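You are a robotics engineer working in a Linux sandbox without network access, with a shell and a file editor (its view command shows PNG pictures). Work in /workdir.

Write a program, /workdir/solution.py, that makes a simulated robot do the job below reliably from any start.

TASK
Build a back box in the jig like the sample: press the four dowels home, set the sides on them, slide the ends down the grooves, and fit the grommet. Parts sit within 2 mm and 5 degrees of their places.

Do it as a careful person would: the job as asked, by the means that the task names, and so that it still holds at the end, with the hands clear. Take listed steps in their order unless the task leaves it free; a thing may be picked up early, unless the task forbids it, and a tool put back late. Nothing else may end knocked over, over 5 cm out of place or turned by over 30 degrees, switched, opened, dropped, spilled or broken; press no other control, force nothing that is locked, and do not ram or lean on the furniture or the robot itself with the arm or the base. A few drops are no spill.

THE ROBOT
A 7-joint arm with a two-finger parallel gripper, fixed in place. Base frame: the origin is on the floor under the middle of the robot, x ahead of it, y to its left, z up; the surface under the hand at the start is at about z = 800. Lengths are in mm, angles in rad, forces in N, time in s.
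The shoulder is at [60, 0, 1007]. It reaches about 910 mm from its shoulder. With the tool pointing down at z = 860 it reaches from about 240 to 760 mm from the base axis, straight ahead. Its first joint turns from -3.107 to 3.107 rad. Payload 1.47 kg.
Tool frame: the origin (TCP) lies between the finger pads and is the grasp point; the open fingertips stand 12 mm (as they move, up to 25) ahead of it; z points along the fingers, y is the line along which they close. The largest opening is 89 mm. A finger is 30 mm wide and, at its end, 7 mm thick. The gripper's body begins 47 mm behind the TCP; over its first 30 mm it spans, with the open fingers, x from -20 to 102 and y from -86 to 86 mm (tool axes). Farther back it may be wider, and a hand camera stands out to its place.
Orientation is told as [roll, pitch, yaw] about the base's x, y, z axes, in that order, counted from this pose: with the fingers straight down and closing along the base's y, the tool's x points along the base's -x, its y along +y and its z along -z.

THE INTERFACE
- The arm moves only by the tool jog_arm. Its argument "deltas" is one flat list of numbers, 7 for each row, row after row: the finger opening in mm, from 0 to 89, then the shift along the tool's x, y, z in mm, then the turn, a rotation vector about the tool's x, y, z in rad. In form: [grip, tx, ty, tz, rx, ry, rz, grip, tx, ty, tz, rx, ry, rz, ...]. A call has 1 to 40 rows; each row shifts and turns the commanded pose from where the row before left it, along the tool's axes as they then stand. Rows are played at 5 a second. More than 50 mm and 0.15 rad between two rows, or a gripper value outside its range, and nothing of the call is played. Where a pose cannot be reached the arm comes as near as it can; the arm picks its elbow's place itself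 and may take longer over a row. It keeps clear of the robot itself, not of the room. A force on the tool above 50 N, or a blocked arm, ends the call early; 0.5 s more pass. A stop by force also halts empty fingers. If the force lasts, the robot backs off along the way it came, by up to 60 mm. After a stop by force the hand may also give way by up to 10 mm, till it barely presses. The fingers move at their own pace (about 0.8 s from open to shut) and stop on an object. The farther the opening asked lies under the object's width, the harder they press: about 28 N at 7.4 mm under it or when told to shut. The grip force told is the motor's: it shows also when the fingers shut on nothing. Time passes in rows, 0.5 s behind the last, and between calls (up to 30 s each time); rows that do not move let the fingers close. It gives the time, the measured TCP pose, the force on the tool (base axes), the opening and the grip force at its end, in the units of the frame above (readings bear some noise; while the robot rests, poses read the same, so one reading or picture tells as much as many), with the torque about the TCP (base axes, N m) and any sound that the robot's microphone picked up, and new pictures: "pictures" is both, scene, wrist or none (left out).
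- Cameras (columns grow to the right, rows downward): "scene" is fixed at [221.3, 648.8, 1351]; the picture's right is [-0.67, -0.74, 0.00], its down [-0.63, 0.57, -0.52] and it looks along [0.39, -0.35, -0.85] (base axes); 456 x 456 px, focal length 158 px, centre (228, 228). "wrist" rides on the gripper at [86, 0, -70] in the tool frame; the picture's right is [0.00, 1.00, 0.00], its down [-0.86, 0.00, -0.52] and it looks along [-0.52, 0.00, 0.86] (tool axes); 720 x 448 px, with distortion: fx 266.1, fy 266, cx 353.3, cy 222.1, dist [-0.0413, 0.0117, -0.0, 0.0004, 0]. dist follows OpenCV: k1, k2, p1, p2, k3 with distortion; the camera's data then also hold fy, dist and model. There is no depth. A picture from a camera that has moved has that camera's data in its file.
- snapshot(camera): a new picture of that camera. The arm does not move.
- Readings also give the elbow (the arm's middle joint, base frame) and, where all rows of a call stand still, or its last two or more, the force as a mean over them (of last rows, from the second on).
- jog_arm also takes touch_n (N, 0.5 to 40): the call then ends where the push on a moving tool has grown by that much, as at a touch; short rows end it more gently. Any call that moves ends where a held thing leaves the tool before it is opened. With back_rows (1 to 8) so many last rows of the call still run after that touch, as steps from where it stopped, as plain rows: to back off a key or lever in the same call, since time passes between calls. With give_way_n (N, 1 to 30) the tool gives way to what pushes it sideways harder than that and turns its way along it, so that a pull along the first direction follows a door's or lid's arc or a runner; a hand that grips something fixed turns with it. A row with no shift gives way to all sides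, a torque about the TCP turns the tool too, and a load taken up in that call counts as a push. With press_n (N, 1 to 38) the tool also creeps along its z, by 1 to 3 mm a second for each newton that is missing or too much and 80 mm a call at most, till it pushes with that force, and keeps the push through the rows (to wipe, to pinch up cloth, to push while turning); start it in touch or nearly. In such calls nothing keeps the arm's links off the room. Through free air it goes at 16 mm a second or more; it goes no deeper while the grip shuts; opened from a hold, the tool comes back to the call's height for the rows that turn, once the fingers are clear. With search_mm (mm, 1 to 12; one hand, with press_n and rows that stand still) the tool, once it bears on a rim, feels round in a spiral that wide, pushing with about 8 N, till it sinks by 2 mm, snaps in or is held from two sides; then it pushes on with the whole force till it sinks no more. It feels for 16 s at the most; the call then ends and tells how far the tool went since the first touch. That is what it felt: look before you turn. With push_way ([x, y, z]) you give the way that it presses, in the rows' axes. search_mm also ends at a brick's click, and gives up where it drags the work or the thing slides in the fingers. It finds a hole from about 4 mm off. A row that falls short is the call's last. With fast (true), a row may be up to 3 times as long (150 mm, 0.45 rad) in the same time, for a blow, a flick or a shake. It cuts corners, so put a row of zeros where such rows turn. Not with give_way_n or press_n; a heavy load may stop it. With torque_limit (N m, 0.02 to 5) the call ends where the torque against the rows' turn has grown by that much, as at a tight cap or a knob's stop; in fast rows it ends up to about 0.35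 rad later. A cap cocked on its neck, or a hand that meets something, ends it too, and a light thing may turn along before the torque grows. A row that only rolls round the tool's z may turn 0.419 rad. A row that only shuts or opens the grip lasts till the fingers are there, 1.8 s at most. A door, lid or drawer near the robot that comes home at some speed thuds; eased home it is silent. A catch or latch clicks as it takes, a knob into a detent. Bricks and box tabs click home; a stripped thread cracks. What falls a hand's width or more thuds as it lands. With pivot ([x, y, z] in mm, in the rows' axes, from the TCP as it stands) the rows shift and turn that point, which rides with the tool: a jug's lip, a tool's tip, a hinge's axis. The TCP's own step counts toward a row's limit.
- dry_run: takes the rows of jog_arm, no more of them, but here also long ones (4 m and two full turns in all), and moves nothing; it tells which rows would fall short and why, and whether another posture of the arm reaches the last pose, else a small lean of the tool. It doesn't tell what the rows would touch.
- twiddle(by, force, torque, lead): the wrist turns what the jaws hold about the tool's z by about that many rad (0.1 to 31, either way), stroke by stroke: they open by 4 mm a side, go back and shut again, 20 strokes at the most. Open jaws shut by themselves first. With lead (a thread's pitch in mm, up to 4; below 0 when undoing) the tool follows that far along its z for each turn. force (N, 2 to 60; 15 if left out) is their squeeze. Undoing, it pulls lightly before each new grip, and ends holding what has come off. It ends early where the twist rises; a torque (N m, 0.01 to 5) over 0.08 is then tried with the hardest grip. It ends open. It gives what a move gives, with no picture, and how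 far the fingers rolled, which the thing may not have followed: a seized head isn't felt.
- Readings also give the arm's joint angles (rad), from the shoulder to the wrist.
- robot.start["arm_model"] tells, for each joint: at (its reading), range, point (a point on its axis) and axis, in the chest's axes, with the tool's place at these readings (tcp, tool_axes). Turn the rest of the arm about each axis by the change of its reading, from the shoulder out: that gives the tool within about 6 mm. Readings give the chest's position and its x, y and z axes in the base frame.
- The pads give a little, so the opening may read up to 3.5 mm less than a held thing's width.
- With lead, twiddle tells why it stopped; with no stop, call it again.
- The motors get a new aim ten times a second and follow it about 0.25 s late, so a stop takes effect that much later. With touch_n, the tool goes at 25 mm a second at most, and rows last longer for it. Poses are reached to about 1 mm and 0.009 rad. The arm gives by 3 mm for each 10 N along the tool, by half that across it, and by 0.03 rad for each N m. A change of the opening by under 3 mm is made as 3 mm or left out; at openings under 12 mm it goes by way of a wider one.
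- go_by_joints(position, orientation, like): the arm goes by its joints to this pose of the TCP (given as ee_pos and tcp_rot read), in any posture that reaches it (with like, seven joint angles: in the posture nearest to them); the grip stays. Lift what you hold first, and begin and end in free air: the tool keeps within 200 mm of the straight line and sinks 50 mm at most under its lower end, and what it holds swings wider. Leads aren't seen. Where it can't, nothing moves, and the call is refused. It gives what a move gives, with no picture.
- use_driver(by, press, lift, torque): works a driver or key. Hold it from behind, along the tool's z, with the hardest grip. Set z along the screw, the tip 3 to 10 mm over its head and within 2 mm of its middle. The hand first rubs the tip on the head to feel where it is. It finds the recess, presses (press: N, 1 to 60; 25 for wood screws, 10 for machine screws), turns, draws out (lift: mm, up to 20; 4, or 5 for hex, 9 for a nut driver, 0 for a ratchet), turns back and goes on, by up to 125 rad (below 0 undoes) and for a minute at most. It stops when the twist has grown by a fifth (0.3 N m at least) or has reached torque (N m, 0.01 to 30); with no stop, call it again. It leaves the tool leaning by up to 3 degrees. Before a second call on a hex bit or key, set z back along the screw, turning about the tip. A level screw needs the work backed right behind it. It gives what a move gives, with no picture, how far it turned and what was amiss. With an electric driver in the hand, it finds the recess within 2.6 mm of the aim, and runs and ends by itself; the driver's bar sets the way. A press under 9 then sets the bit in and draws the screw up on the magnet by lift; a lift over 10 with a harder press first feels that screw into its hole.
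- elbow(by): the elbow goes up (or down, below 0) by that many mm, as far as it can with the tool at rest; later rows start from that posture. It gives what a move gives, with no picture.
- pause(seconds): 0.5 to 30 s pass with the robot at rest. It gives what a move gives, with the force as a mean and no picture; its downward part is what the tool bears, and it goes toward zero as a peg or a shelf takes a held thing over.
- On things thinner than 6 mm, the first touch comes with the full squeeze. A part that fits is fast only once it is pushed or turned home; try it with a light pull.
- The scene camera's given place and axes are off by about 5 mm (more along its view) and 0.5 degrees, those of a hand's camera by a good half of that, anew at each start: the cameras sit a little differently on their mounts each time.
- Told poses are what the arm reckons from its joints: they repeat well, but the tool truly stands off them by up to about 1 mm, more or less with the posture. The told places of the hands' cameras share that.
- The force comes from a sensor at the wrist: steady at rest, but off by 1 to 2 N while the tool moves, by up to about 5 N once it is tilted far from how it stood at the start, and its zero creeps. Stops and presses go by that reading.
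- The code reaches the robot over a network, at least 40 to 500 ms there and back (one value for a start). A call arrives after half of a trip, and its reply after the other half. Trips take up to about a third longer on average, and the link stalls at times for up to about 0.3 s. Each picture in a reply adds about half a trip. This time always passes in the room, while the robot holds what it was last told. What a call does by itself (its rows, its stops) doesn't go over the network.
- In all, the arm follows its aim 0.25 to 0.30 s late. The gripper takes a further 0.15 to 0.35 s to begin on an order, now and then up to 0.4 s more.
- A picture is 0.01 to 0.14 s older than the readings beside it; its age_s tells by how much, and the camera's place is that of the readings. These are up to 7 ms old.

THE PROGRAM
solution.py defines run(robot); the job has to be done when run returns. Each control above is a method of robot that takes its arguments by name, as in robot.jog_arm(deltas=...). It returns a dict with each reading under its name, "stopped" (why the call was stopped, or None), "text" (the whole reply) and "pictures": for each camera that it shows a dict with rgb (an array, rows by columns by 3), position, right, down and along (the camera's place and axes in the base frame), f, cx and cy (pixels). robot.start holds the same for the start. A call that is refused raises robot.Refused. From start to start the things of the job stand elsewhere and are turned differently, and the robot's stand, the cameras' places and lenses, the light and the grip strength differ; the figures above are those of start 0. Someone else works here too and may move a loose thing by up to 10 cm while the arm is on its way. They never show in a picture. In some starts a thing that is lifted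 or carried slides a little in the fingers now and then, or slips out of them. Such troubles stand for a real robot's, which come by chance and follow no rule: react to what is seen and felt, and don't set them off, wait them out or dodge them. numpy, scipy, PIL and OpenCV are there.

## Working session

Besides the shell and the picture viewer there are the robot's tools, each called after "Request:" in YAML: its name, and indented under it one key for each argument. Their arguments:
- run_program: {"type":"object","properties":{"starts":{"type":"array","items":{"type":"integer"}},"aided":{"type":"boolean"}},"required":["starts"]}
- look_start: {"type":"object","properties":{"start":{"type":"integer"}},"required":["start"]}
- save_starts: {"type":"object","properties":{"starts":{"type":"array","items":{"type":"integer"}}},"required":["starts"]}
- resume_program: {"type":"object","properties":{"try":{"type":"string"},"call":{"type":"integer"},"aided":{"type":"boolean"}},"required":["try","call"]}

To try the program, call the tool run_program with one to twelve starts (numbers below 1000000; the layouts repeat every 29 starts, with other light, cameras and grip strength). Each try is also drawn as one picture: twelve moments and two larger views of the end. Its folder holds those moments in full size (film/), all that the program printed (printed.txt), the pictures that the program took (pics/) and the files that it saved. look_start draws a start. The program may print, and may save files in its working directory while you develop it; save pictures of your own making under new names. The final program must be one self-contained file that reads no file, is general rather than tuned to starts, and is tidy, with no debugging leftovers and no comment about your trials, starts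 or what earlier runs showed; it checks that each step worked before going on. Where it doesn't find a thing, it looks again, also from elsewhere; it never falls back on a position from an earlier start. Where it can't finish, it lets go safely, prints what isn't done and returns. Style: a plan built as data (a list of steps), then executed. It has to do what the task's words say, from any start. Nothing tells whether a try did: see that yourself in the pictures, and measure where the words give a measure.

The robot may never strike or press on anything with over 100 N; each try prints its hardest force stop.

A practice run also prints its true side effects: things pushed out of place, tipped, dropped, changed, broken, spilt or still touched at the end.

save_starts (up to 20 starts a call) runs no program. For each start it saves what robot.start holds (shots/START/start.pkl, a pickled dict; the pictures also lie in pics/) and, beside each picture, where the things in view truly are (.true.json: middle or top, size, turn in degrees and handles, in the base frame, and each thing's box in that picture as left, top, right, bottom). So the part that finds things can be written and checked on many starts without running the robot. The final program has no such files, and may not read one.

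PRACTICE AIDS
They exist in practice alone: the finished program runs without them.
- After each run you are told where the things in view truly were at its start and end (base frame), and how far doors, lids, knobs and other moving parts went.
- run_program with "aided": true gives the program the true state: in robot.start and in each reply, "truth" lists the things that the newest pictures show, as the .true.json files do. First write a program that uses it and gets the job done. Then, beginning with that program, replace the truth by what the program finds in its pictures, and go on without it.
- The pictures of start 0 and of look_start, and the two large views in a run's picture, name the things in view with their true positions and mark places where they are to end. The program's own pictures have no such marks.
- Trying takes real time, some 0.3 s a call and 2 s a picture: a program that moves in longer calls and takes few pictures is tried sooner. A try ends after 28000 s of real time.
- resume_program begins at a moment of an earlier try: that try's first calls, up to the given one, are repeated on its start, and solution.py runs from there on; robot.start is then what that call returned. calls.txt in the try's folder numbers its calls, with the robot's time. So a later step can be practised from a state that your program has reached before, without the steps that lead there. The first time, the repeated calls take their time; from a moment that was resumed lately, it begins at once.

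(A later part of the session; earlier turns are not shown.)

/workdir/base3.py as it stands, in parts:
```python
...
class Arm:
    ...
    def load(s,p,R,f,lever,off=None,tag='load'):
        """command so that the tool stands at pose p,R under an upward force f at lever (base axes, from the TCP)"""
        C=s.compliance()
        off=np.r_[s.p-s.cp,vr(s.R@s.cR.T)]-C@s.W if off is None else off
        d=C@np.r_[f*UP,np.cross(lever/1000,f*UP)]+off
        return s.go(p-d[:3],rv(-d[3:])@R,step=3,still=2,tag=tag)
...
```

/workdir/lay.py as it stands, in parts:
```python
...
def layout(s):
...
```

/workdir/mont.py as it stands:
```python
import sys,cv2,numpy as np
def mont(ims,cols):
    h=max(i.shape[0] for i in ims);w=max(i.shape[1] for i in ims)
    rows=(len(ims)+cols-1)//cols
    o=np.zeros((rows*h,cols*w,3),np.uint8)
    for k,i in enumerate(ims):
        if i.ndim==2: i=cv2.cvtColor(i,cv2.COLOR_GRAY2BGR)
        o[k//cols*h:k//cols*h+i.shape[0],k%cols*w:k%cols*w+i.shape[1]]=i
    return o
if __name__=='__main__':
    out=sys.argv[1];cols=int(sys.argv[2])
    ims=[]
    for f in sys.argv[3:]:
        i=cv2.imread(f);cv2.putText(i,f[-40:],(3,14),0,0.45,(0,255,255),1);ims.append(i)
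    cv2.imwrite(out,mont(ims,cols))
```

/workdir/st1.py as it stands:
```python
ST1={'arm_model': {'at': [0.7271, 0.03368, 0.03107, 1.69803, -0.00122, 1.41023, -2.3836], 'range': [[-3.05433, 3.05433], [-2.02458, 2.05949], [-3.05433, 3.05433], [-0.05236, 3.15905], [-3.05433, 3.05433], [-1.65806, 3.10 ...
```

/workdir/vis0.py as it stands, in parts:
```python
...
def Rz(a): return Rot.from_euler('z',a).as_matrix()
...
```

View /workdir/v/a.png

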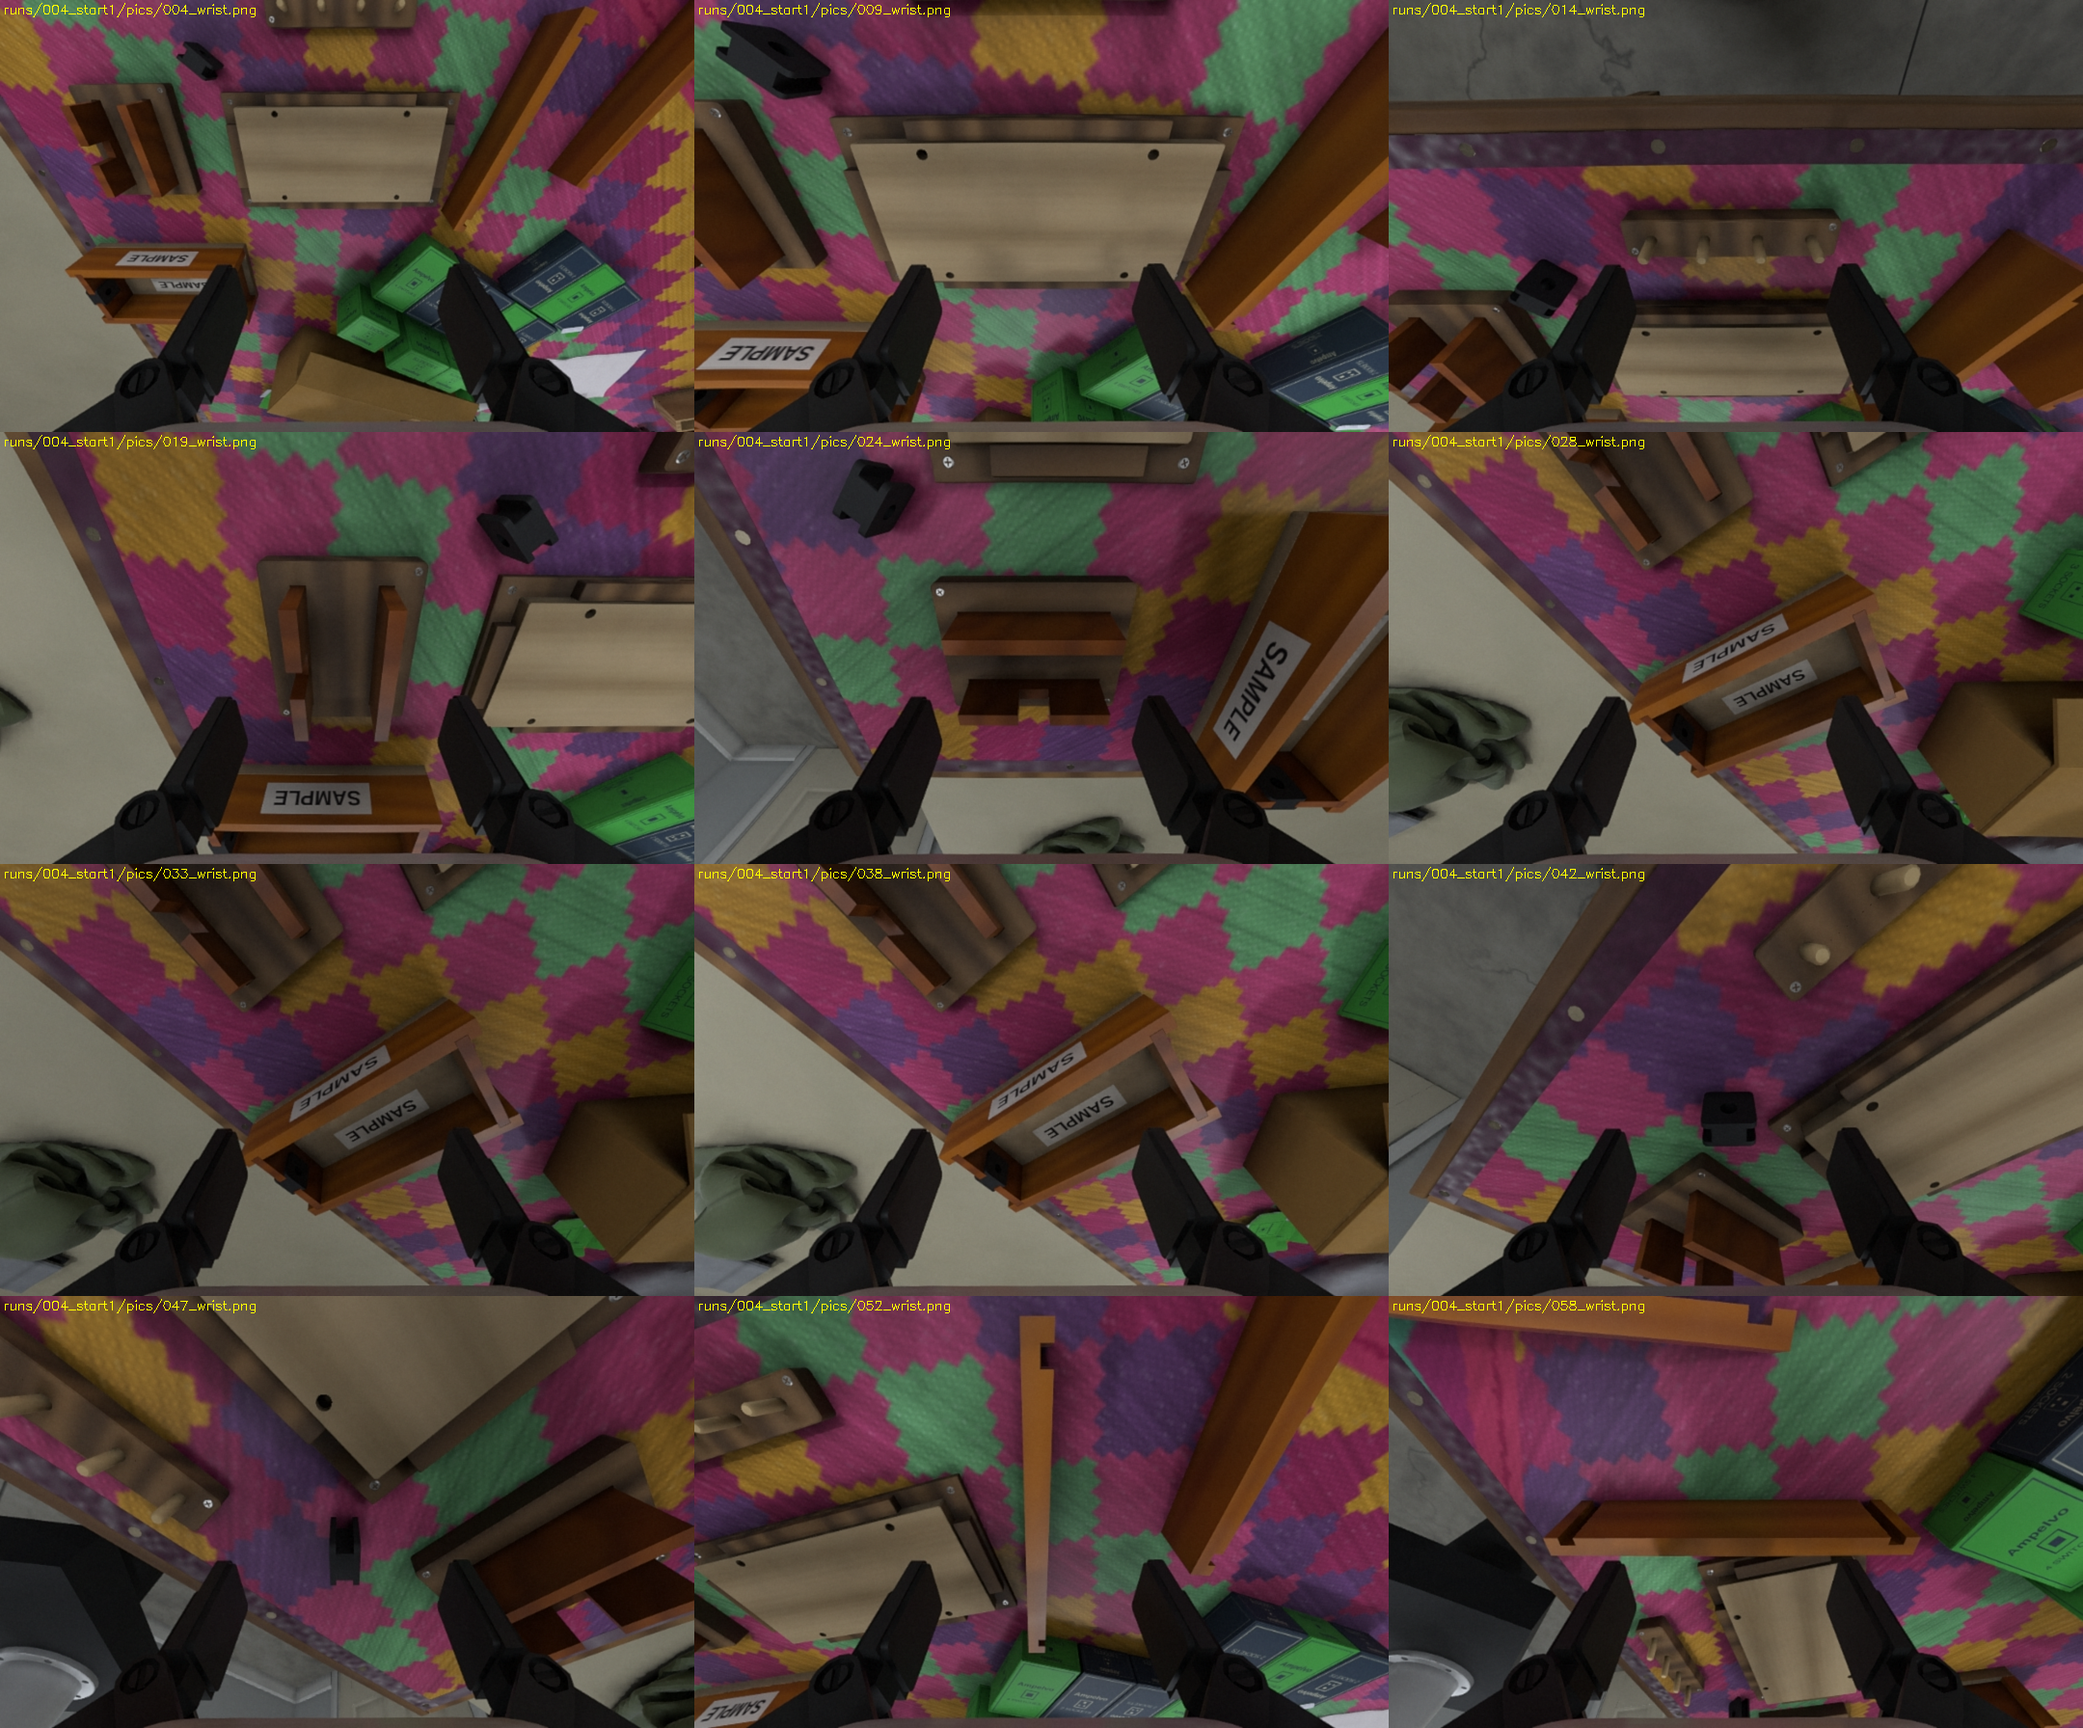

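```bash
mkdir -p /workdir/src && cd /workdir && cat > src/a_head.py <<'E'
"""Builds a back box in the jig: four dowels, two sides, two ends and a grommet."""
import cv2
import numpy as np
from scipy.ndimage import map_coordinates
from scipy.optimize import least_squares
from scipy.spatial.transform import Rotation

X, Y, UP = np.eye(3)
FINGERS_DOWN = np.diag([-1.0, 1.0, -1.0])


# ---------------------------------------------------------------- geometry

def turn(vector):
    return Rotation.from_rotvec(vector).as_matrix()


def turn_of(matrix):
    return Rotation.from_matrix(matrix).as_rotvec()


def unit(vector):
    return vector / (np.linalg.norm(vector, axis=-1, keepdims=True) + 1e-12)


def wrap(angle, period=2 * np.pi):
    return (angle + period / 2) % period - period / 2


class Pose:
    """A place p (mm) and axes R; pose * other chains them, pose(points) carries points over."""

    def __init__(self, p=(0, 0, 0), R=None, yaw=0.0):
        self.p = np.array(p, float)
        self.R = turn(yaw * UP) if R is None else np.array(R, float)

    def __call__(self, *points):
        return np.asarray(points[0] if len(points) == 1 else points, float) @ self.R.T + self.p

    def __mul__(self, other):
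        return Pose(self(other.p), self.R @ other.R)

    @property
    def inv(self):
        return Pose(-self.p @ self.R, self.R.T)

    @property
    def yaw(self):
        return np.arctan2(self.R[1, 0], self.R[0, 0])

    def moved(self, shift):
        """Shifted along the base axes."""
        return Pose(self.p + shift, self.R)

    def nudged(self, step):
        """Shifted by step[:3] and turned by step[3:], in its own axes."""
        return self * Pose(step[:3], turn(step[3:]))

    def gap_to(self, other):
        """Shift and turn, in the base axes, that lead from this pose to the other."""
        return np.r_[other.p - self.p, turn_of(other.R @ self.R.T)]

E
cat > src/b_view.py <<'E'

# ---------------------------------------------------------------- pictures

class View:
    """One wrist picture. mount corrects the told place of the camera."""

    def __init__(self, picture, tool, opening, mount):
        self.rgb = picture["rgb"]
        self.smooth = cv2.GaussianBlur(self.rgb.astype(np.float32), (0, 0), 0.6)
        u, _, v = np.linalg.svd(np.array([picture[k] for k in ("right", "down", "along")], float).T)
        self.told = Pose(picture["position"], u @ v)
        self.focal = np.array([picture["f"], picture.get("fy", picture["f"])])
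        self.centre = np.array([picture["cx"], picture["cy"]])
        self.lens = np.array(picture.get("dist", np.zeros(5)), float)
        self.tool, self.opening = tool, opening
        self.pose = self.told.nudged(mount)

    def bend(self, xy):
        k1, k2, p1, p2, k3 = self.lens
        x, y = xy[..., 0], xy[..., 1]
        r2 = x * x + y * y
        gain = 1 + r2 * (k1 + r2 * (k2 + r2 * k3))
        return np.stack([x * gain + 2 * p1 * x * y + p2 * (r2 + 2 * x * x),
                         y * gain + 2 * p2 * x * y + p1 * (r2 + 2 * y * y)], -1)

    def pixel(self, points):
        q = (np.asarray(points, float) - self.pose.p) @ self.pose.R
        xy = np.clip(q[..., :2] / np.maximum(q[..., 2:], 1e-3), -3, 3)
        return self.bend(xy) * self.focal + self.centre

    def ray(self, pixels):
        bent = (np.asarray(pixels, float) - self.centre) / self.focal
        xy = bent.copy()
        for _ in range(8):
            xy += bent - self.bend(xy)
        return np.concatenate([xy, np.ones_like(xy[..., :1])], -1) @ self.pose.R.T

    def at_height(self, pixels, z):
        ray = self.ray(pixels)
        return self.pose.p + ray * ((z - self.pose.p[2]) / ray[..., 2:])

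    def sample(self, pixels, image=None):
        image = self.smooth if image is None else image
        flat = np.asarray(pixels, np.float32).reshape(-1, 2)
        flat = np.pad(flat, ((0, -len(flat) % 1024), (0, 0))).reshape(-1, 1024, 2)
        values = cv2.remap(image, flat, None, cv2.INTER_CUBIC, borderMode=cv2.BORDER_REPLICATE)
        shape = np.shape(pixels)[:-1]
        return values.reshape((-1,) + image.shape[2:])[:int(np.prod(shape))].reshape(shape + image.shape[2:])

    def sees(self, points, margin=3):
        """Which points lie in the picture and not behind the hand."""
        pixels = self.pixel(points)
        rows, columns = self.rgb.shape[:2]
        inside = (pixels > margin).all(-1) & (pixels < [columns - margin, rows - 32]).all(-1)
        return inside & ~self.hand().hides(self.tool.inv(self.pose.p), self.tool.inv(points))

    def hand(self):
        tip, half = fingertip(self.opening), self.opening / 2
        blocks = []
        for sign in (-1, 1):
            blocks += [Block((-FINGER, FINGER), sorted((sign * half, sign * (half + 10))), (tip - 25, tip + 1)),
                       Block((-17, 17), sorted((sign * half, sign * (half + 22))), (-47, tip - 25)),
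                       Block((-17, 17), sorted((sign * (half + 10), sign * 86)), (-47, tip - 40))]
        return Shape(blocks)


FINGER = 16


def fingertip(opening):
    """How far the fingertips stand ahead of the TCP."""
    return np.interp(opening, [0, 30, 40, 60, 89], [25, 25, 24, 21, 12.4])


class Block:
    def __init__(self, xs, ys, zs):
        self.low, self.high = np.array([xs, ys, zs], float).T

    def holds(self, points):
        return ((points > self.low) & (points < self.high)).all(-1)

    def hides(self, eye, points):
        way = points - eye
        way = np.where(np.abs(way) < 1e-9, 1e-9, way)
        a, b = (self.low + 0.02 - eye) / way, (self.high - 0.02 - eye) / way
        enter, leave = np.minimum(a, b).max(-1), np.maximum(a, b).min(-1)
        return (enter < leave) & (enter < 1) & (leave > 0)


class Shape:
    """A part made of blocks, with points along its edges."""

    def __init__(self, blocks, spacing=None):
        self.blocks = blocks
        self.low = np.min([b.low for b in blocks], 0)
        self.high = np.max([b.high for b in blocks], 0)
        if spacing:
            self.points, self.ways = self.edge_points(spacing)

    def holds(self, points):
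        return np.any([b.holds(points) for b in self.blocks], 0)

    def hides(self, eye, points):
        return np.any([b.hides(eye, points) for b in self.blocks], 0)

    def edge_points(self, spacing):
        found = {}
        for axis in range(3):
            along, u, v = np.roll(np.eye(3), -axis, 0)
            cuts = np.unique([[b.low[axis], b.high[axis]] for b in self.blocks])
            stations = []
            for a, b in zip(cuts, cuts[1:]):
                count = int(np.clip((b - a) / spacing, 2, 24)) if b - a > 2 else 0
                stations += list(a + (b - a) * (np.arange(count) + 0.5) / max(count, 1))
            corners = {(p @ u, q @ v) for b in self.blocks for p in (b.low, b.high) for q in (b.low, b.high)}
            for cu, cv in corners:
                points = np.outer(stations, along) + cu * u + cv * v
                filled = sum(self.holds(points + 0.05 * (i * u + j * v)).astype(int) for i in (-1, 1) for j in (-1, 1))
                found.update({tuple(p): along for p in points[filled % 2 == 1]})
        return np.array(list(found)), np.array(list(found.values()))

    def edges(self, eye):
        shown = ~self.hides(eye, self.points)
        return self.points[shown], self.ways[shown]


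class Rod(Shape):
    """A round pin along z, with chamfered ends; its outline depends on the viewpoint."""

    def __init__(self, radius, length):
        super().__init__([Block((-radius, radius), (-radius, radius), (-length / 2, length / 2))])
        self.radius, self.half = radius, length / 2

    def edges(self, eye):
        toward = unit(eye * [1, 1, 0])
        across = np.cross(UP, toward)
        heights = np.linspace(1.5 - self.half, self.half - 1.5, 12)
        points = [s * self.radius * across + h * UP for s in (-1, 1) for h in heights]
        ways = [UP] * len(points)
        for end in (-1, 1):
            outward = -toward if end * eye[2] > self.half else toward
            for a in np.linspace(-1.1, 1.1, 7):
                spoke = np.cos(a) * outward + np.sin(a) * across
                points.append((self.radius - 0.3) * spoke + end * (self.half - 0.3) * UP)
                ways.append(np.cross(UP, spoke))
        return np.array(points), np.array(ways)


class Profiles:
    """Colour steps found across the edges of a shape, where a guess of its pose puts them."""
    STEP = 0.25

    def __init__(self, views, shape, guesses, reach, others=()):
        steps = np.arange(-reach, reach + 1e-6, self.STEP)
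        strengths, slopes = [], []
        for view, guess in zip(views, guesses):
            points, ways = shape.edges(guess.inv(view.pose.p))
            shown = view.sees(guess(points))
            for other, pose in others:
                shown &= ~other.hides(pose.inv(view.pose.p), pose.inv(guess(points)))
            points, ways = points[shown], ways[shown]
            pixels = view.pixel(guess(points))
            along = unit(view.pixel(guess(points + 0.1 * ways)) - pixels)
            across = along[:, ::-1] * [1, -1]
            grid = (pixels[:, None, None] + across[:, None, None] * steps[:, None, None]
                    + along[:, None, None] * np.array([-1.5, 0, 1.5])[:, None])
            colour = np.sqrt(np.maximum(view.sample(grid).mean(2), 0) + 8) if len(points) else np.zeros((0, len(steps), 3))
            strengths.append(np.linalg.norm(np.gradient(colour, self.STEP, axis=1), axis=-1))
            nudges = np.diag([1, 1, 1, 0.01, 0.01, 0.01]) * 0.1
            slopes.append(np.stack([((view.pixel(guess.nudged(n)(points)) - pixels) * across).sum(-1) / n.sum()
                                    for n in nudges], -1))
        self.steps, self.strength, self.slope = steps, np.vstack(strengths), np.vstack(slopes)

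    def support(self, nudges):
        """For each nudge of the pose, how well the edges then lie on colour steps (0 to 1)."""
        index = np.rint((nudges @ self.slope.T - self.steps[0]) / self.STEP).astype(int)
        worth = self.strength / (self.strength + 0.4)
        inside = (index >= 0) & (index < len(self.steps))
        values = worth[np.arange(len(worth)), np.clip(index, 0, len(self.steps) - 1)]
        return np.where(inside, values, 0.15).mean(-1)

    def peaks(self):
        """Offset (pixels) and weight of the colour step that each edge point belongs to."""
        near = self.strength * np.exp(-(self.steps / self.steps[-1]) ** 2)
        index = np.clip(near.argmax(1), 2, len(self.steps) - 3)
        a, b, c = (self.strength[np.arange(len(index)), index + k] for k in (-2, 0, 2))
        shift = np.clip((a - c) / np.minimum(a - 2 * b + c, -1e-6), -2, 2)
        return self.steps[index] + shift * self.STEP, (b / (b + 0.4)) ** 2 * (b > 0.12)


def fit(views, shape, guess, slack, frames=None, others=()):
    """Lays the shape's edges on the pictures; slack is how far off the guess may be, in its own six axes.

    With frames, the guess counts from that frame in each view (a thing in the hand).
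    Returns the pose and the share of the edge points that lie on an edge in the pictures.
    """
    frames = frames or [Pose()] * len(views)
    slack = np.array(slack, float)
    free = slack > 0
    pose, total = guess, np.zeros(6)

    def profiles(reach):
        return Profiles(views, shape, [frame * pose for frame in frames], reach, others)

    found = profiles(2)
    if len(found.slope) < 8:
        return guess, 0.0
    found = profiles(np.clip(np.ceil(np.percentile(np.abs(found.slope) @ slack, 80)), 3, 40))
    random, spread = np.random.default_rng(0), slack
    elite = np.zeros((1, 6))
    for count in (4000, 1000, 1000, 1000, 500):
        trials = elite[random.integers(len(elite), size=count)] + random.uniform(-1, 1, (count, 6)) * spread
        trials = np.vstack([elite, np.clip(trials, -slack, slack)])
        elite = trials[np.argsort(-found.support(trials))[:12]]
        spread = spread * 0.4
    total = elite[0]
    pose = guess.nudged(total)
    for reach in (2, 1.5, 1.5):
        found = profiles(reach)
        if len(found.slope) < 8:
            return guess, 0.0
        offsets, weights = found.peaks()
        slope, step = found.slope[:, free], np.zeros(6)
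        prior = np.diag(0.1 / slack[free] ** 2)
        for _ in range(6):
            misfit = offsets - found.slope @ step
            w = weights / (1 + (misfit / 0.5) ** 2)
            step[free] = np.linalg.solve(slope.T * w @ slope + prior, slope.T * w @ offsets - prior @ total[free])
        pose, total = pose.nudged(step), total + step
    return pose, float(np.mean((np.abs(misfit) < 0.6) & (weights > 0.08)))


# The parts, each about its middle, as they stand in the box (z up).
BACK = Shape([Block((-100, 100), (-50, 50), (-10, 0))], 4)
DOWEL = Rod(3, 26)
SIDE = Shape([Block((-100, 100), (-6, 1), (-21, 21))]
             + [Block(xs, (1, 6), (-21, 21)) for xs in ((-100, -92.2), (-83.8, 83.8), (92.2, 100))], 3)
PLAIN_END = Shape([Block((-42.5, 42.5), (-4, 4), (-21, 21))], 2.5)
NOTCHED_END = Shape([Block((-42.5, 42.5), (-4, 4), (-21, -1))]
                    + [Block(xs, (-4, 4), (-1, 21)) for xs in ((-42.5, -9), (9, 42.5))], 2.5)
GROMMET = Shape([Block((-8.7, 8.7), (-4.3, 4.3), (-8.5, 13.5))]
                + [Block((-13.5, 13.5), ys, (-13.5, 13.5)) for ys in ((-7.3, -4.3), (4.3, 7.3))], 2)
E
cat > dev.py <<'E'
import json,glob,pickle,sys,os
import numpy as np
for f in sorted(glob.glob('/workdir/src/[a-y]_*.py')): exec(compile(open(f).read(),f,'exec'))
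from mont import mont
np.set_printoptions(suppress=True,linewidth=200,precision=2)
CAM_IN_TOOL=Pose((86.7,.6,-71.4),np.array([(0,1,.0027),(-.8563,.0015,-.5165),(-.5165,-.0023,.8563)]).T)
def loadview(f,mount=np.zeros(6),opening=89,cit=CAM_IN_TOOL):
    d=json.load(open(f.replace('.png','.json'))); d['rgb']=cv2.imread(f)[...,::-1].copy()
    v=View(d,None,opening,mount); v.tool=v.told*cit.inv; v.file=f; return v
def draw(v,things,z=3,pad=25,gam=.6,box=None):
    pts=[]
    for sh,P in things:
        p,_=sh.edges(P.inv(v.pose.p)); p=P(p); pts.append(v.pixel(p[v.sees(p)]))
    a=np.vstack(pts)
    if box is None:
        if not len(a): return np.zeros((10,10,3),np.uint8)
        x0,y0=np.maximum(a.min(0)-pad,0).astype(int); x1,y1=(a.max(0)+pad).astype(int)
    else: x0,y0,x1,y1=box
    im=(255*(v.rgb[y0:y1,x0:x1,::-1]/255.)**gam).astype(np.uint8); im=cv2.resize(im,None,fx=z,fy=z,interpolation=cv2.INTER_CUBIC)
    for q,c in zip(pts,[(0,255,0),(255,255,0),(0,255,255),(255,0,255)]*9):
        for u in q: cv2.circle(im,tuple(np.rint(((u-[x0,y0]+.5)*z-.5)*16).astype(int)),14,c,-1,cv2.LINE_AA,4)
    return im
def fmt(P,ref=Pose()):
    Q=ref.inv*P; return f'{Q.p.round(2)} rpy {Rotation.from_matrix(Q.R).as_euler("xyz",degrees=True).round(2)}'
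E
cat > t1.py <<'E'
from dev import *
import time
he=np.load('he1.npy')[:6]; print(he)
J=Pose((380.2,481.53,815.),yaw=-.6689)
F=sorted(glob.glob('runs/004_start1/pics/*wrist.png')); V={os.path.basename(f)[:3]:loadview(f,he) for f in F}; print(V.keys())
S=[3,3,2,0,0,.05]; ims=[]
def t(name,keys,sh,g,S=S,z=2):
    for k in keys:
        t0=time.time(); P,q=fit([V[i] for i in k.split()],sh,g,S); print(name,k,fmt(P,J),round(q,2),round(time.time()-t0,2))
    ims.append(draw(V[k.split()[0]],[(sh,P)],z)); return P
t('back',['004','009','004 009 052'],BACK,J,z=1)
for y in (37,217): t('side1',['052','058','058 052'],SIDE,Pose((244,558,820),yaw=np.radians(y)),z=1.5)
ks=list(V)[-2:]
for y in (32,212): t('side2',ks+[' '.join(ks)],SIDE,Pose((119,595,820),yaw=np.radians(y)),z=1.5)
t('plain',['019','024','019 024'],PLAIN_END,J*Pose((181,-15.5,9),yaw=np.pi/2))
t('notch',['019','024','019 024'],NOTCHED_END,J*Pose((229,-15.5,9),yaw=np.pi/2))
for y in(-171+90,): t('grom',['042','047','042 047 019 024','047 042'],GROMMET,Pose((420,339,812.5),yaw=np.radians(y)),[3,3,2,0,0,.1],z=4)
for x in (-45,-15,15,45): t('dowel',['014','014 047 042'],DOWEL,J*Pose((x,-125,1)),[2,2,1,0,0,0],z=4)
cv2.imwrite('v/a.png',mont([ims[i] for i in (5,6,7,9)],4))
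E
python3 t1.py
```

```text
[380.2  481.53  -0.67  61.94  43.95 814.97]
dict_keys(['000', '004', '009', '014', '019', '024', '028', '033', '038', '042', '047', '052', '058', '063', '068'])
back 004 [0. 0. 0.] rpy [0. 0. 0.] 0.0 0.0
back 009 [0. 0. 0.] rpy [0. 0. 0.] 0.0 0.0
back 004 009 052 [0. 0. 0.] rpy [0. 0. 0.] 0.0 0.0
side1 052 [-154.27  -24.47    5.  ] rpy [ 0.    0.   75.33] 0.0 0.0
side1 058 [-154.27  -24.47    5.  ] rpy [ 0.    0.   75.33] 0.0 0.0
side1 058 052 [-154.27  -24.47    5.  ] rpy [ 0.    0.   75.33] 0.0 0.0
side1 052 [-154.27  -24.47    5.  ] rpy [   0.      0.   -104.67] 0.0 0.0
side1 058 [-154.27  -24.47    5.  ] rpy [   0.      0.   -104.67] 0.0 0.0
side1 058 052 [-154.27  -24.47    5.  ] rpy [   0.      0.   -104.67] 0.0 0.0
side2 063 [-275.28  -72.96    5.  ] rpy [ 0.    0.   70.33] 0.0 0.0
side2 068 [-275.28  -72.96    5.  ] rpy [ 0.    0.   70.33] 0.0 0.0
side2 063 068 [-275.28  -72.96    5.  ] rpy [ 0.    0.   70.33] 0.0 0.0
side2 063 [-275.28  -72.96    5.  ] rpy [   0.      0.   -109.67] 0.0 0.0
side2 068 [-275.28  -72.96    5.  ] rpy [   0.      0.   -109.67] 0.0 0.0
side2 063 068 [-275.28  -72.96    5.  ] rpy [   0.      0.   -109.67] 0.0 0.0
plain 019 [181.  -15.5   9. ] rpy [ 0.  0. 90.] 0.0 0.0
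plain 024 [181.  -15.5   9. ] rpy [ 0.  0. 90.] 0.0 0.0
plain 019 024 [181.  -15.5   9. ] rpy [ 0.  0. 90.] 0.0 0.0
notch 019 [229.  -15.5   9. ] rpy [ 0.  0. 90.] 0.0 0.0
notch 024 [229.  -15.5   9. ] rpy [ 0.  0. 90.] 0.0 0.0
notch 019 024 [229.  -15.5   9. ] rpy [ 0.  0. 90.] 0.0 0.0
grom 042 [119.61 -87.13  -2.5 ] rpy [  0.     0.   -42.67] 0.0 0.0
grom 047 [119.61 -87.13  -2.5 ] rpy [  0.     0.   -42.67] 0.0 0.0
grom 042 047 019 024 [119.61 -87.13  -2.5 ] rpy [  0.     0.   -42.67] 0.0 0.0
grom 047 042 [119.61 -87.13  -2.5 ] rpy [  0.     0.   -42.67] 0.0 0.0
dowel 014 [ -45. -125.    1.] rpy [0. 0. 0.] 0.0 0.0
dowel 014 047 042 [ -45. -125.    1.] rpy [0. 0. 0.] 0.0 0.0
dowel 014 [ -15. -125.    1.] rpy [0. 0. 0.] 0.0 0.0
dowel 014 047 042 [ -15. -125.    1.] rpy [0. 0. 0.] 0.0 0.0
dowel 014 [  15. -125.    1.] rpy [0. 0. 0.] 0.0 0.0
dowel 014 047 042 [  15. -125.    1.] rpy [0. 0. 0.] 0.0 0.0
dowel 014 [  45. -125.    1.] rpy [0. 0. 0.] 0.0 0.0
dowel 014 047 042 [  45. -125.    1.] rpy [0. 0. 0.] 0.0 0.0
```

View /workdir/v/a.png

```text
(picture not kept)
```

```bash
cd /workdir && sed -i "s/he=np.load('he1.npy')\[:6\]/he=np.load('he1.npy')[6:12]/" t1.py && python3 t1.py
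```

```text
[-1.48 -2.07  3.16  0.    0.    0.01]
dict_keys(['000', '004', '009', '014', '019', '024', '028', '033', '038', '042', '047', '052', '058', '063', '068'])
back 004 [ 0.05 -0.13 -0.4 ] rpy [ 0.    0.   -0.04] 0.78 0.03
back 009 [-0.29 -0.05 -0.41] rpy [ 0.    0.   -0.02] 0.84 0.02
back 004 009 052 [-0.15 -0.08 -0.29] rpy [ 0.    0.   -0.04] 0.81 0.08
side1 052 [-153.45  -24.28    5.35] rpy [ 0.   0.  75.1] 0.85 0.02
side1 058 [-154.05  -24.35    5.27] rpy [ 0.    0.   74.98] 0.89 0.04
side1 058 052 [-153.71  -24.34    4.92] rpy [ 0.    0.   75.04] 0.75 0.05
side1 052 [-153.05  -27.79    7.12] rpy [   0.     0.  -107.3] 0.29 0.03
side1 058 [-153.94  -24.24    5.19] rpy [   0.      0.   -105.05] 0.77 0.02
side1 058 052 [-153.57  -24.33    4.72] rpy [   0.      0.   -104.98] 0.62 0.06
side2 063 [-274.15  -73.62    5.37] rpy [ 0.    0.   70.03] 0.89 0.02
side2 068 [-274.81  -73.61    4.98] rpy [ 0.    0.   69.95] 0.92 0.04
side2 063 068 [-274.44  -73.63    4.73] rpy [ 0.    0.   70.04] 0.7 0.06
side2 063 [-273.97  -76.65    6.51] rpy [   0.      0.   -112.31] 0.28 0.03
side2 068 [-274.7   -73.6     4.88] rpy [   0.      0.   -110.06] 0.86 0.02
side2 063 068 [-274.34  -73.69    4.52] rpy [   0.      0.   -109.96] 0.7 0.05
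plain 019 [181.33 -15.35   9.45] rpy [ 0.   0.  90.1] 0.7 0.02
plain 024 [180.73 -15.01   9.17] rpy [ 0.    0.   89.92] 0.87 0.02
plain 019 024 [181.09 -15.     8.62] rpy [ 0.    0.   90.06] 0.73 0.04
notch 019 [229.14 -15.08   8.89] rpy [ 0.    0.   89.92] 0.75 0.03
notch 024 [228.89 -15.07   8.99] rpy [ 0.    0.   89.97] 0.75 0.03
notch 019 024 [229.13 -15.06   8.8 ] rpy [ 0.    0.   89.94] 0.75 0.05
grom 042 [121.77 -86.84  -3.8 ] rpy [  0.     0.   -42.74] 0.92 0.02
grom 047 [120.9  -88.34  -3.74] rpy [  0.     0.   -42.92] 0.85 0.02
grom 042 047 019 024 [120.76 -87.73  -2.88] rpy [  0.     0.   -42.28] 0.66 0.1
grom 047 042 [120.66 -88.07  -2.05] rpy [  0.     0.   -42.73] 0.76 0.04
dowel 014 [ -44.88 -124.93    0.54] rpy [0. 0. 0.] 0.63 0.01
dowel 014 047 042 [ -44.88 -124.93    0.54] rpy [0. 0. 0.] 0.63 0.02
dowel 014 [ -14.93 -125.29    0.6 ] rpy [0. 0. 0.] 0.63 0.01
dowel 014 047 042 [ -15.04 -124.7    -0.08] rpy [0. 0. 0.] 0.58 0.02
dowel 014 [  14.95 -125.55    0.9 ] rpy [0. 0. 0.] 0.68 0.01
dowel 014 047 042 [  14.88 -124.85    0.32] rpy [0. 0. 0.] 0.62 0.03
dowel 014 [  44.87 -125.3     0.76] rpy [0. 0. 0.] 0.79 0.01
dowel 014 047 042 [  45.05 -124.88    0.38] rpy [0. 0. 0.] 0.66 0.03
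```

View /workdir/v/a.png

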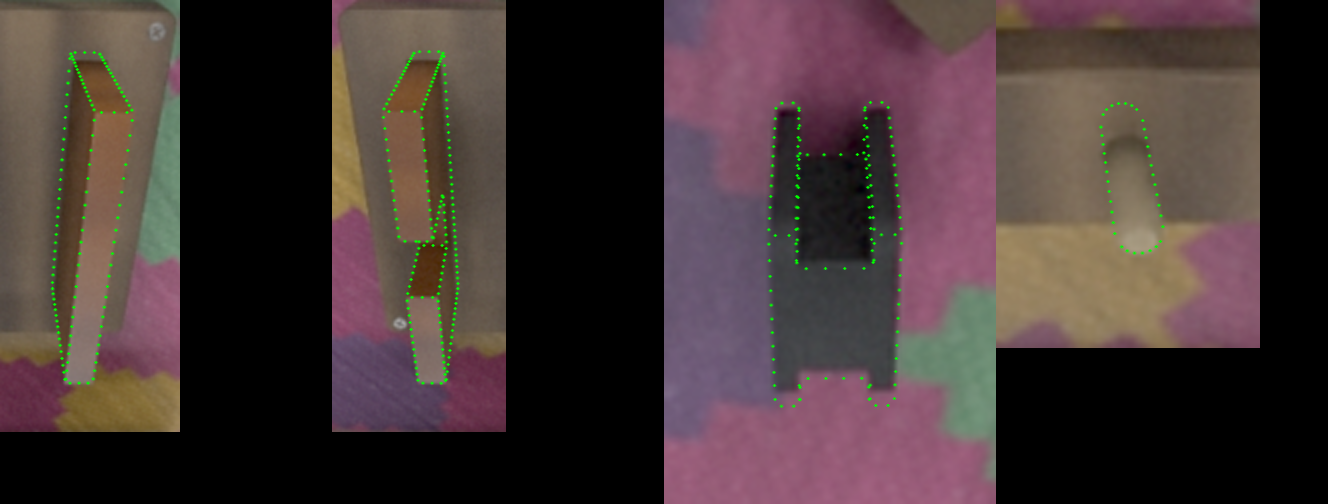

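```bash
cd /workdir && python3 - <<'E'
from lay import *
out=[]
for s in range(29):
    d=pickle.load(open(f'shots/{s}/start.pkl','rb')); c,a,g=layout(s); sh=np.array(d['arm_model']['point'][0])+d['chest position']
    S=(sh-c)@Rz(a)
    r=lambda x,y:int(np.hypot(x-S[0],y-S[1]))
    out.append((round(44-S[1]),s,round(S[0]),[r(x,44) for x in(-62,0,62)],r(88,0),r(-88,0),r(229,-15),sh.round(),d['ee_pos']))
for o in sorted(out)[::-1]: print(*o)
E
```

```text
744 3 42 [751, 745, 744] 701 711 710 [  60.    0. 1007.] [360.7, 134.3, 1060.7]
739 6 137 [765, 751, 742] 696 730 686 [  60.    0. 1007.] [412.8, 186.5, 1145.9]
732 22 113 [752, 740, 733] 688 716 682 [  60.    0. 1007.] [421.4, 248.1, 1055.6]
722 16 -8 [724, 722, 725] 684 682 704 [  60.    0. 1007.] [389.9, 73.2, 1076.0]
718 21 131 [743, 730, 721] 675 708 666 [  60.    0. 1007.] [-3.3, 452.2, 1092.7]
710 17 79 [723, 714, 710] 665 686 668 [  60.    0. 1007.] [19.4, 416.7, 1096.3]
706 8 -13 [707, 705, 709] 669 666 690 [  60.    0. 1007.] [468.6, 256.0, 1094.4]
703 27 -13 [704, 703, 707] 667 663 688 [  60.    0. 1007.] [390.7, -35.1, 1075.4]
693 5 122 [716, 703, 695] 649 682 642 [  60.    0. 1007.] [390.9, 19.7, 1120.7]
690 19 150 [721, 705, 695] 648 688 635 [  60.   -0. 1007.] [101.2, 437.5, 1096.5]
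690 4 18 [694, 689, 690] 649 654 664 [  60.   -0. 1007.] [195.3, 492.1, 1109.3]
681 26 70 [693, 684, 680] 636 655 641 [  60.   -0. 1007.] [401.8, 248.9, 1147.7]
678 28 105 [698, 685, 679] 634 662 631 [  60.    0. 1007.] [244.3, 360.6, 1086.8]
669 14 143 [700, 684, 674] 627 666 616 [  60.    0. 1007.] [405.2, 223.0, 1046.0]
669 12 76 [683, 673, 669] 625 646 629 [  60.   -0. 1007.] [394.7, 89.2, 1065.5]
666 7 158 [701, 684, 672] 625 668 610 [  60.    0. 1007.] [7.9, 389.0, 1098.6]
663 2 135 [691, 676, 667] 621 658 611 [  60.   -0. 1007.] [406.8, 345.7, 1074.2]
661 13 44 [669, 662, 660] 618 630 629 [  60.    0. 1007.] [227.8, 398.6, 1055.6]
658 15 112 [680, 667, 659] 614 645 610 [  60.    0. 1007.] [378.3, 377.3, 1077.1]
655 11 8 [658, 654, 656] 615 618 635 [  60.    0. 1007.] [368.8, -4.1, 1105.7]
640 18 6 [643, 640, 642] 601 603 622 [  60.    0. 1007.] [239.5, 380.2, 1112.3]
636 0 65 [648, 639, 636] 592 611 600 [  60.    0. 1007.] [357.3, 294.7, 1093.4]
629 10 79 [644, 634, 629] 585 608 589 [  60.    0. 1007.] [393.3, 298.1, 1151.0]
621 1 44 [629, 622, 621] 578 591 591 [  60.    0. 1007.] [415.1, 335.7, 1072.9]
598 20 93 [618, 605, 599] 554 583 556 [  60.    0. 1007.] [175.0, 457.5, 1133.7]
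596 25 132 [626, 610, 599] 553 593 545 [  60.    0. 1007.] [388.2, 252.4, 1051.8]
536 23 231 [610, 583, 562] 512 586 477 [  60.    0. 1007.] [29.8, 384.4, 1085.6]
524 9 234 [601, 573, 551] 501 577 464 [  60.   -0. 1007.] [216.8, 405.2, 1076.7]
443 24 -279 [493, 523, 558] 541 442 636 [  60.    0. 1007.] [342.6, 146.3, 1061.4]
```

```bash
cd /workdir && cat > t2.py <<'E'
from dev import *
he=np.load('he1.npy')[6:12]
J=Pose((380.2,481.53,815.),yaw=-.6689)
F=sorted(glob.glob('runs/004_start1/pics/*wrist.png')); V={os.path.basename(f)[:3]:loadview(f,he) for f in F}
G=J*Pose((120.8,-87.8,-2.9),yaw=np.radians(-42.7))
ims=[]
for k in '042 047 019 024 009 014'.split():
    v=V[k]; c=v.pixel(G.p).astype(int); b=(c[0]-50,max(c[1]-50,0),c[0]+50,max(c[1]-50,0)+100)
    im=(255*np.clip(v.rgb[b[1]:b[3],b[0]:b[2],::-1]/90.,0,1)**.7).astype(np.uint8); ims.append(cv2.resize(im,None,fx=4,fy=4,interpolation=cv2.INTER_CUBIC))
cv2.imwrite('v/a.png',mont(ims,3))
E
python3 t2.py; grep -h -A12 '"cable grommet"' shots/1/pics/000_wrist.true.json | tr -d ' \n' | cut -c1-300
```

```text
{"time_s":0.0,"things":[{"name":"groovedside","centre":[244.0,558.0,821.0],"size":[200.0,12.0,42.0],"yaw":37.0,"tilt":0,"foot_top_z":[800.0,842.0],"box":[581,-9,646,66]},{"name":"groovedside","centre":[119.0,595.0,821.0],"size":[200.0,12.0,42.0],"yaw":32.0,"tilt":0,"foot_top_z":[800.0,842.0]},{"name
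```

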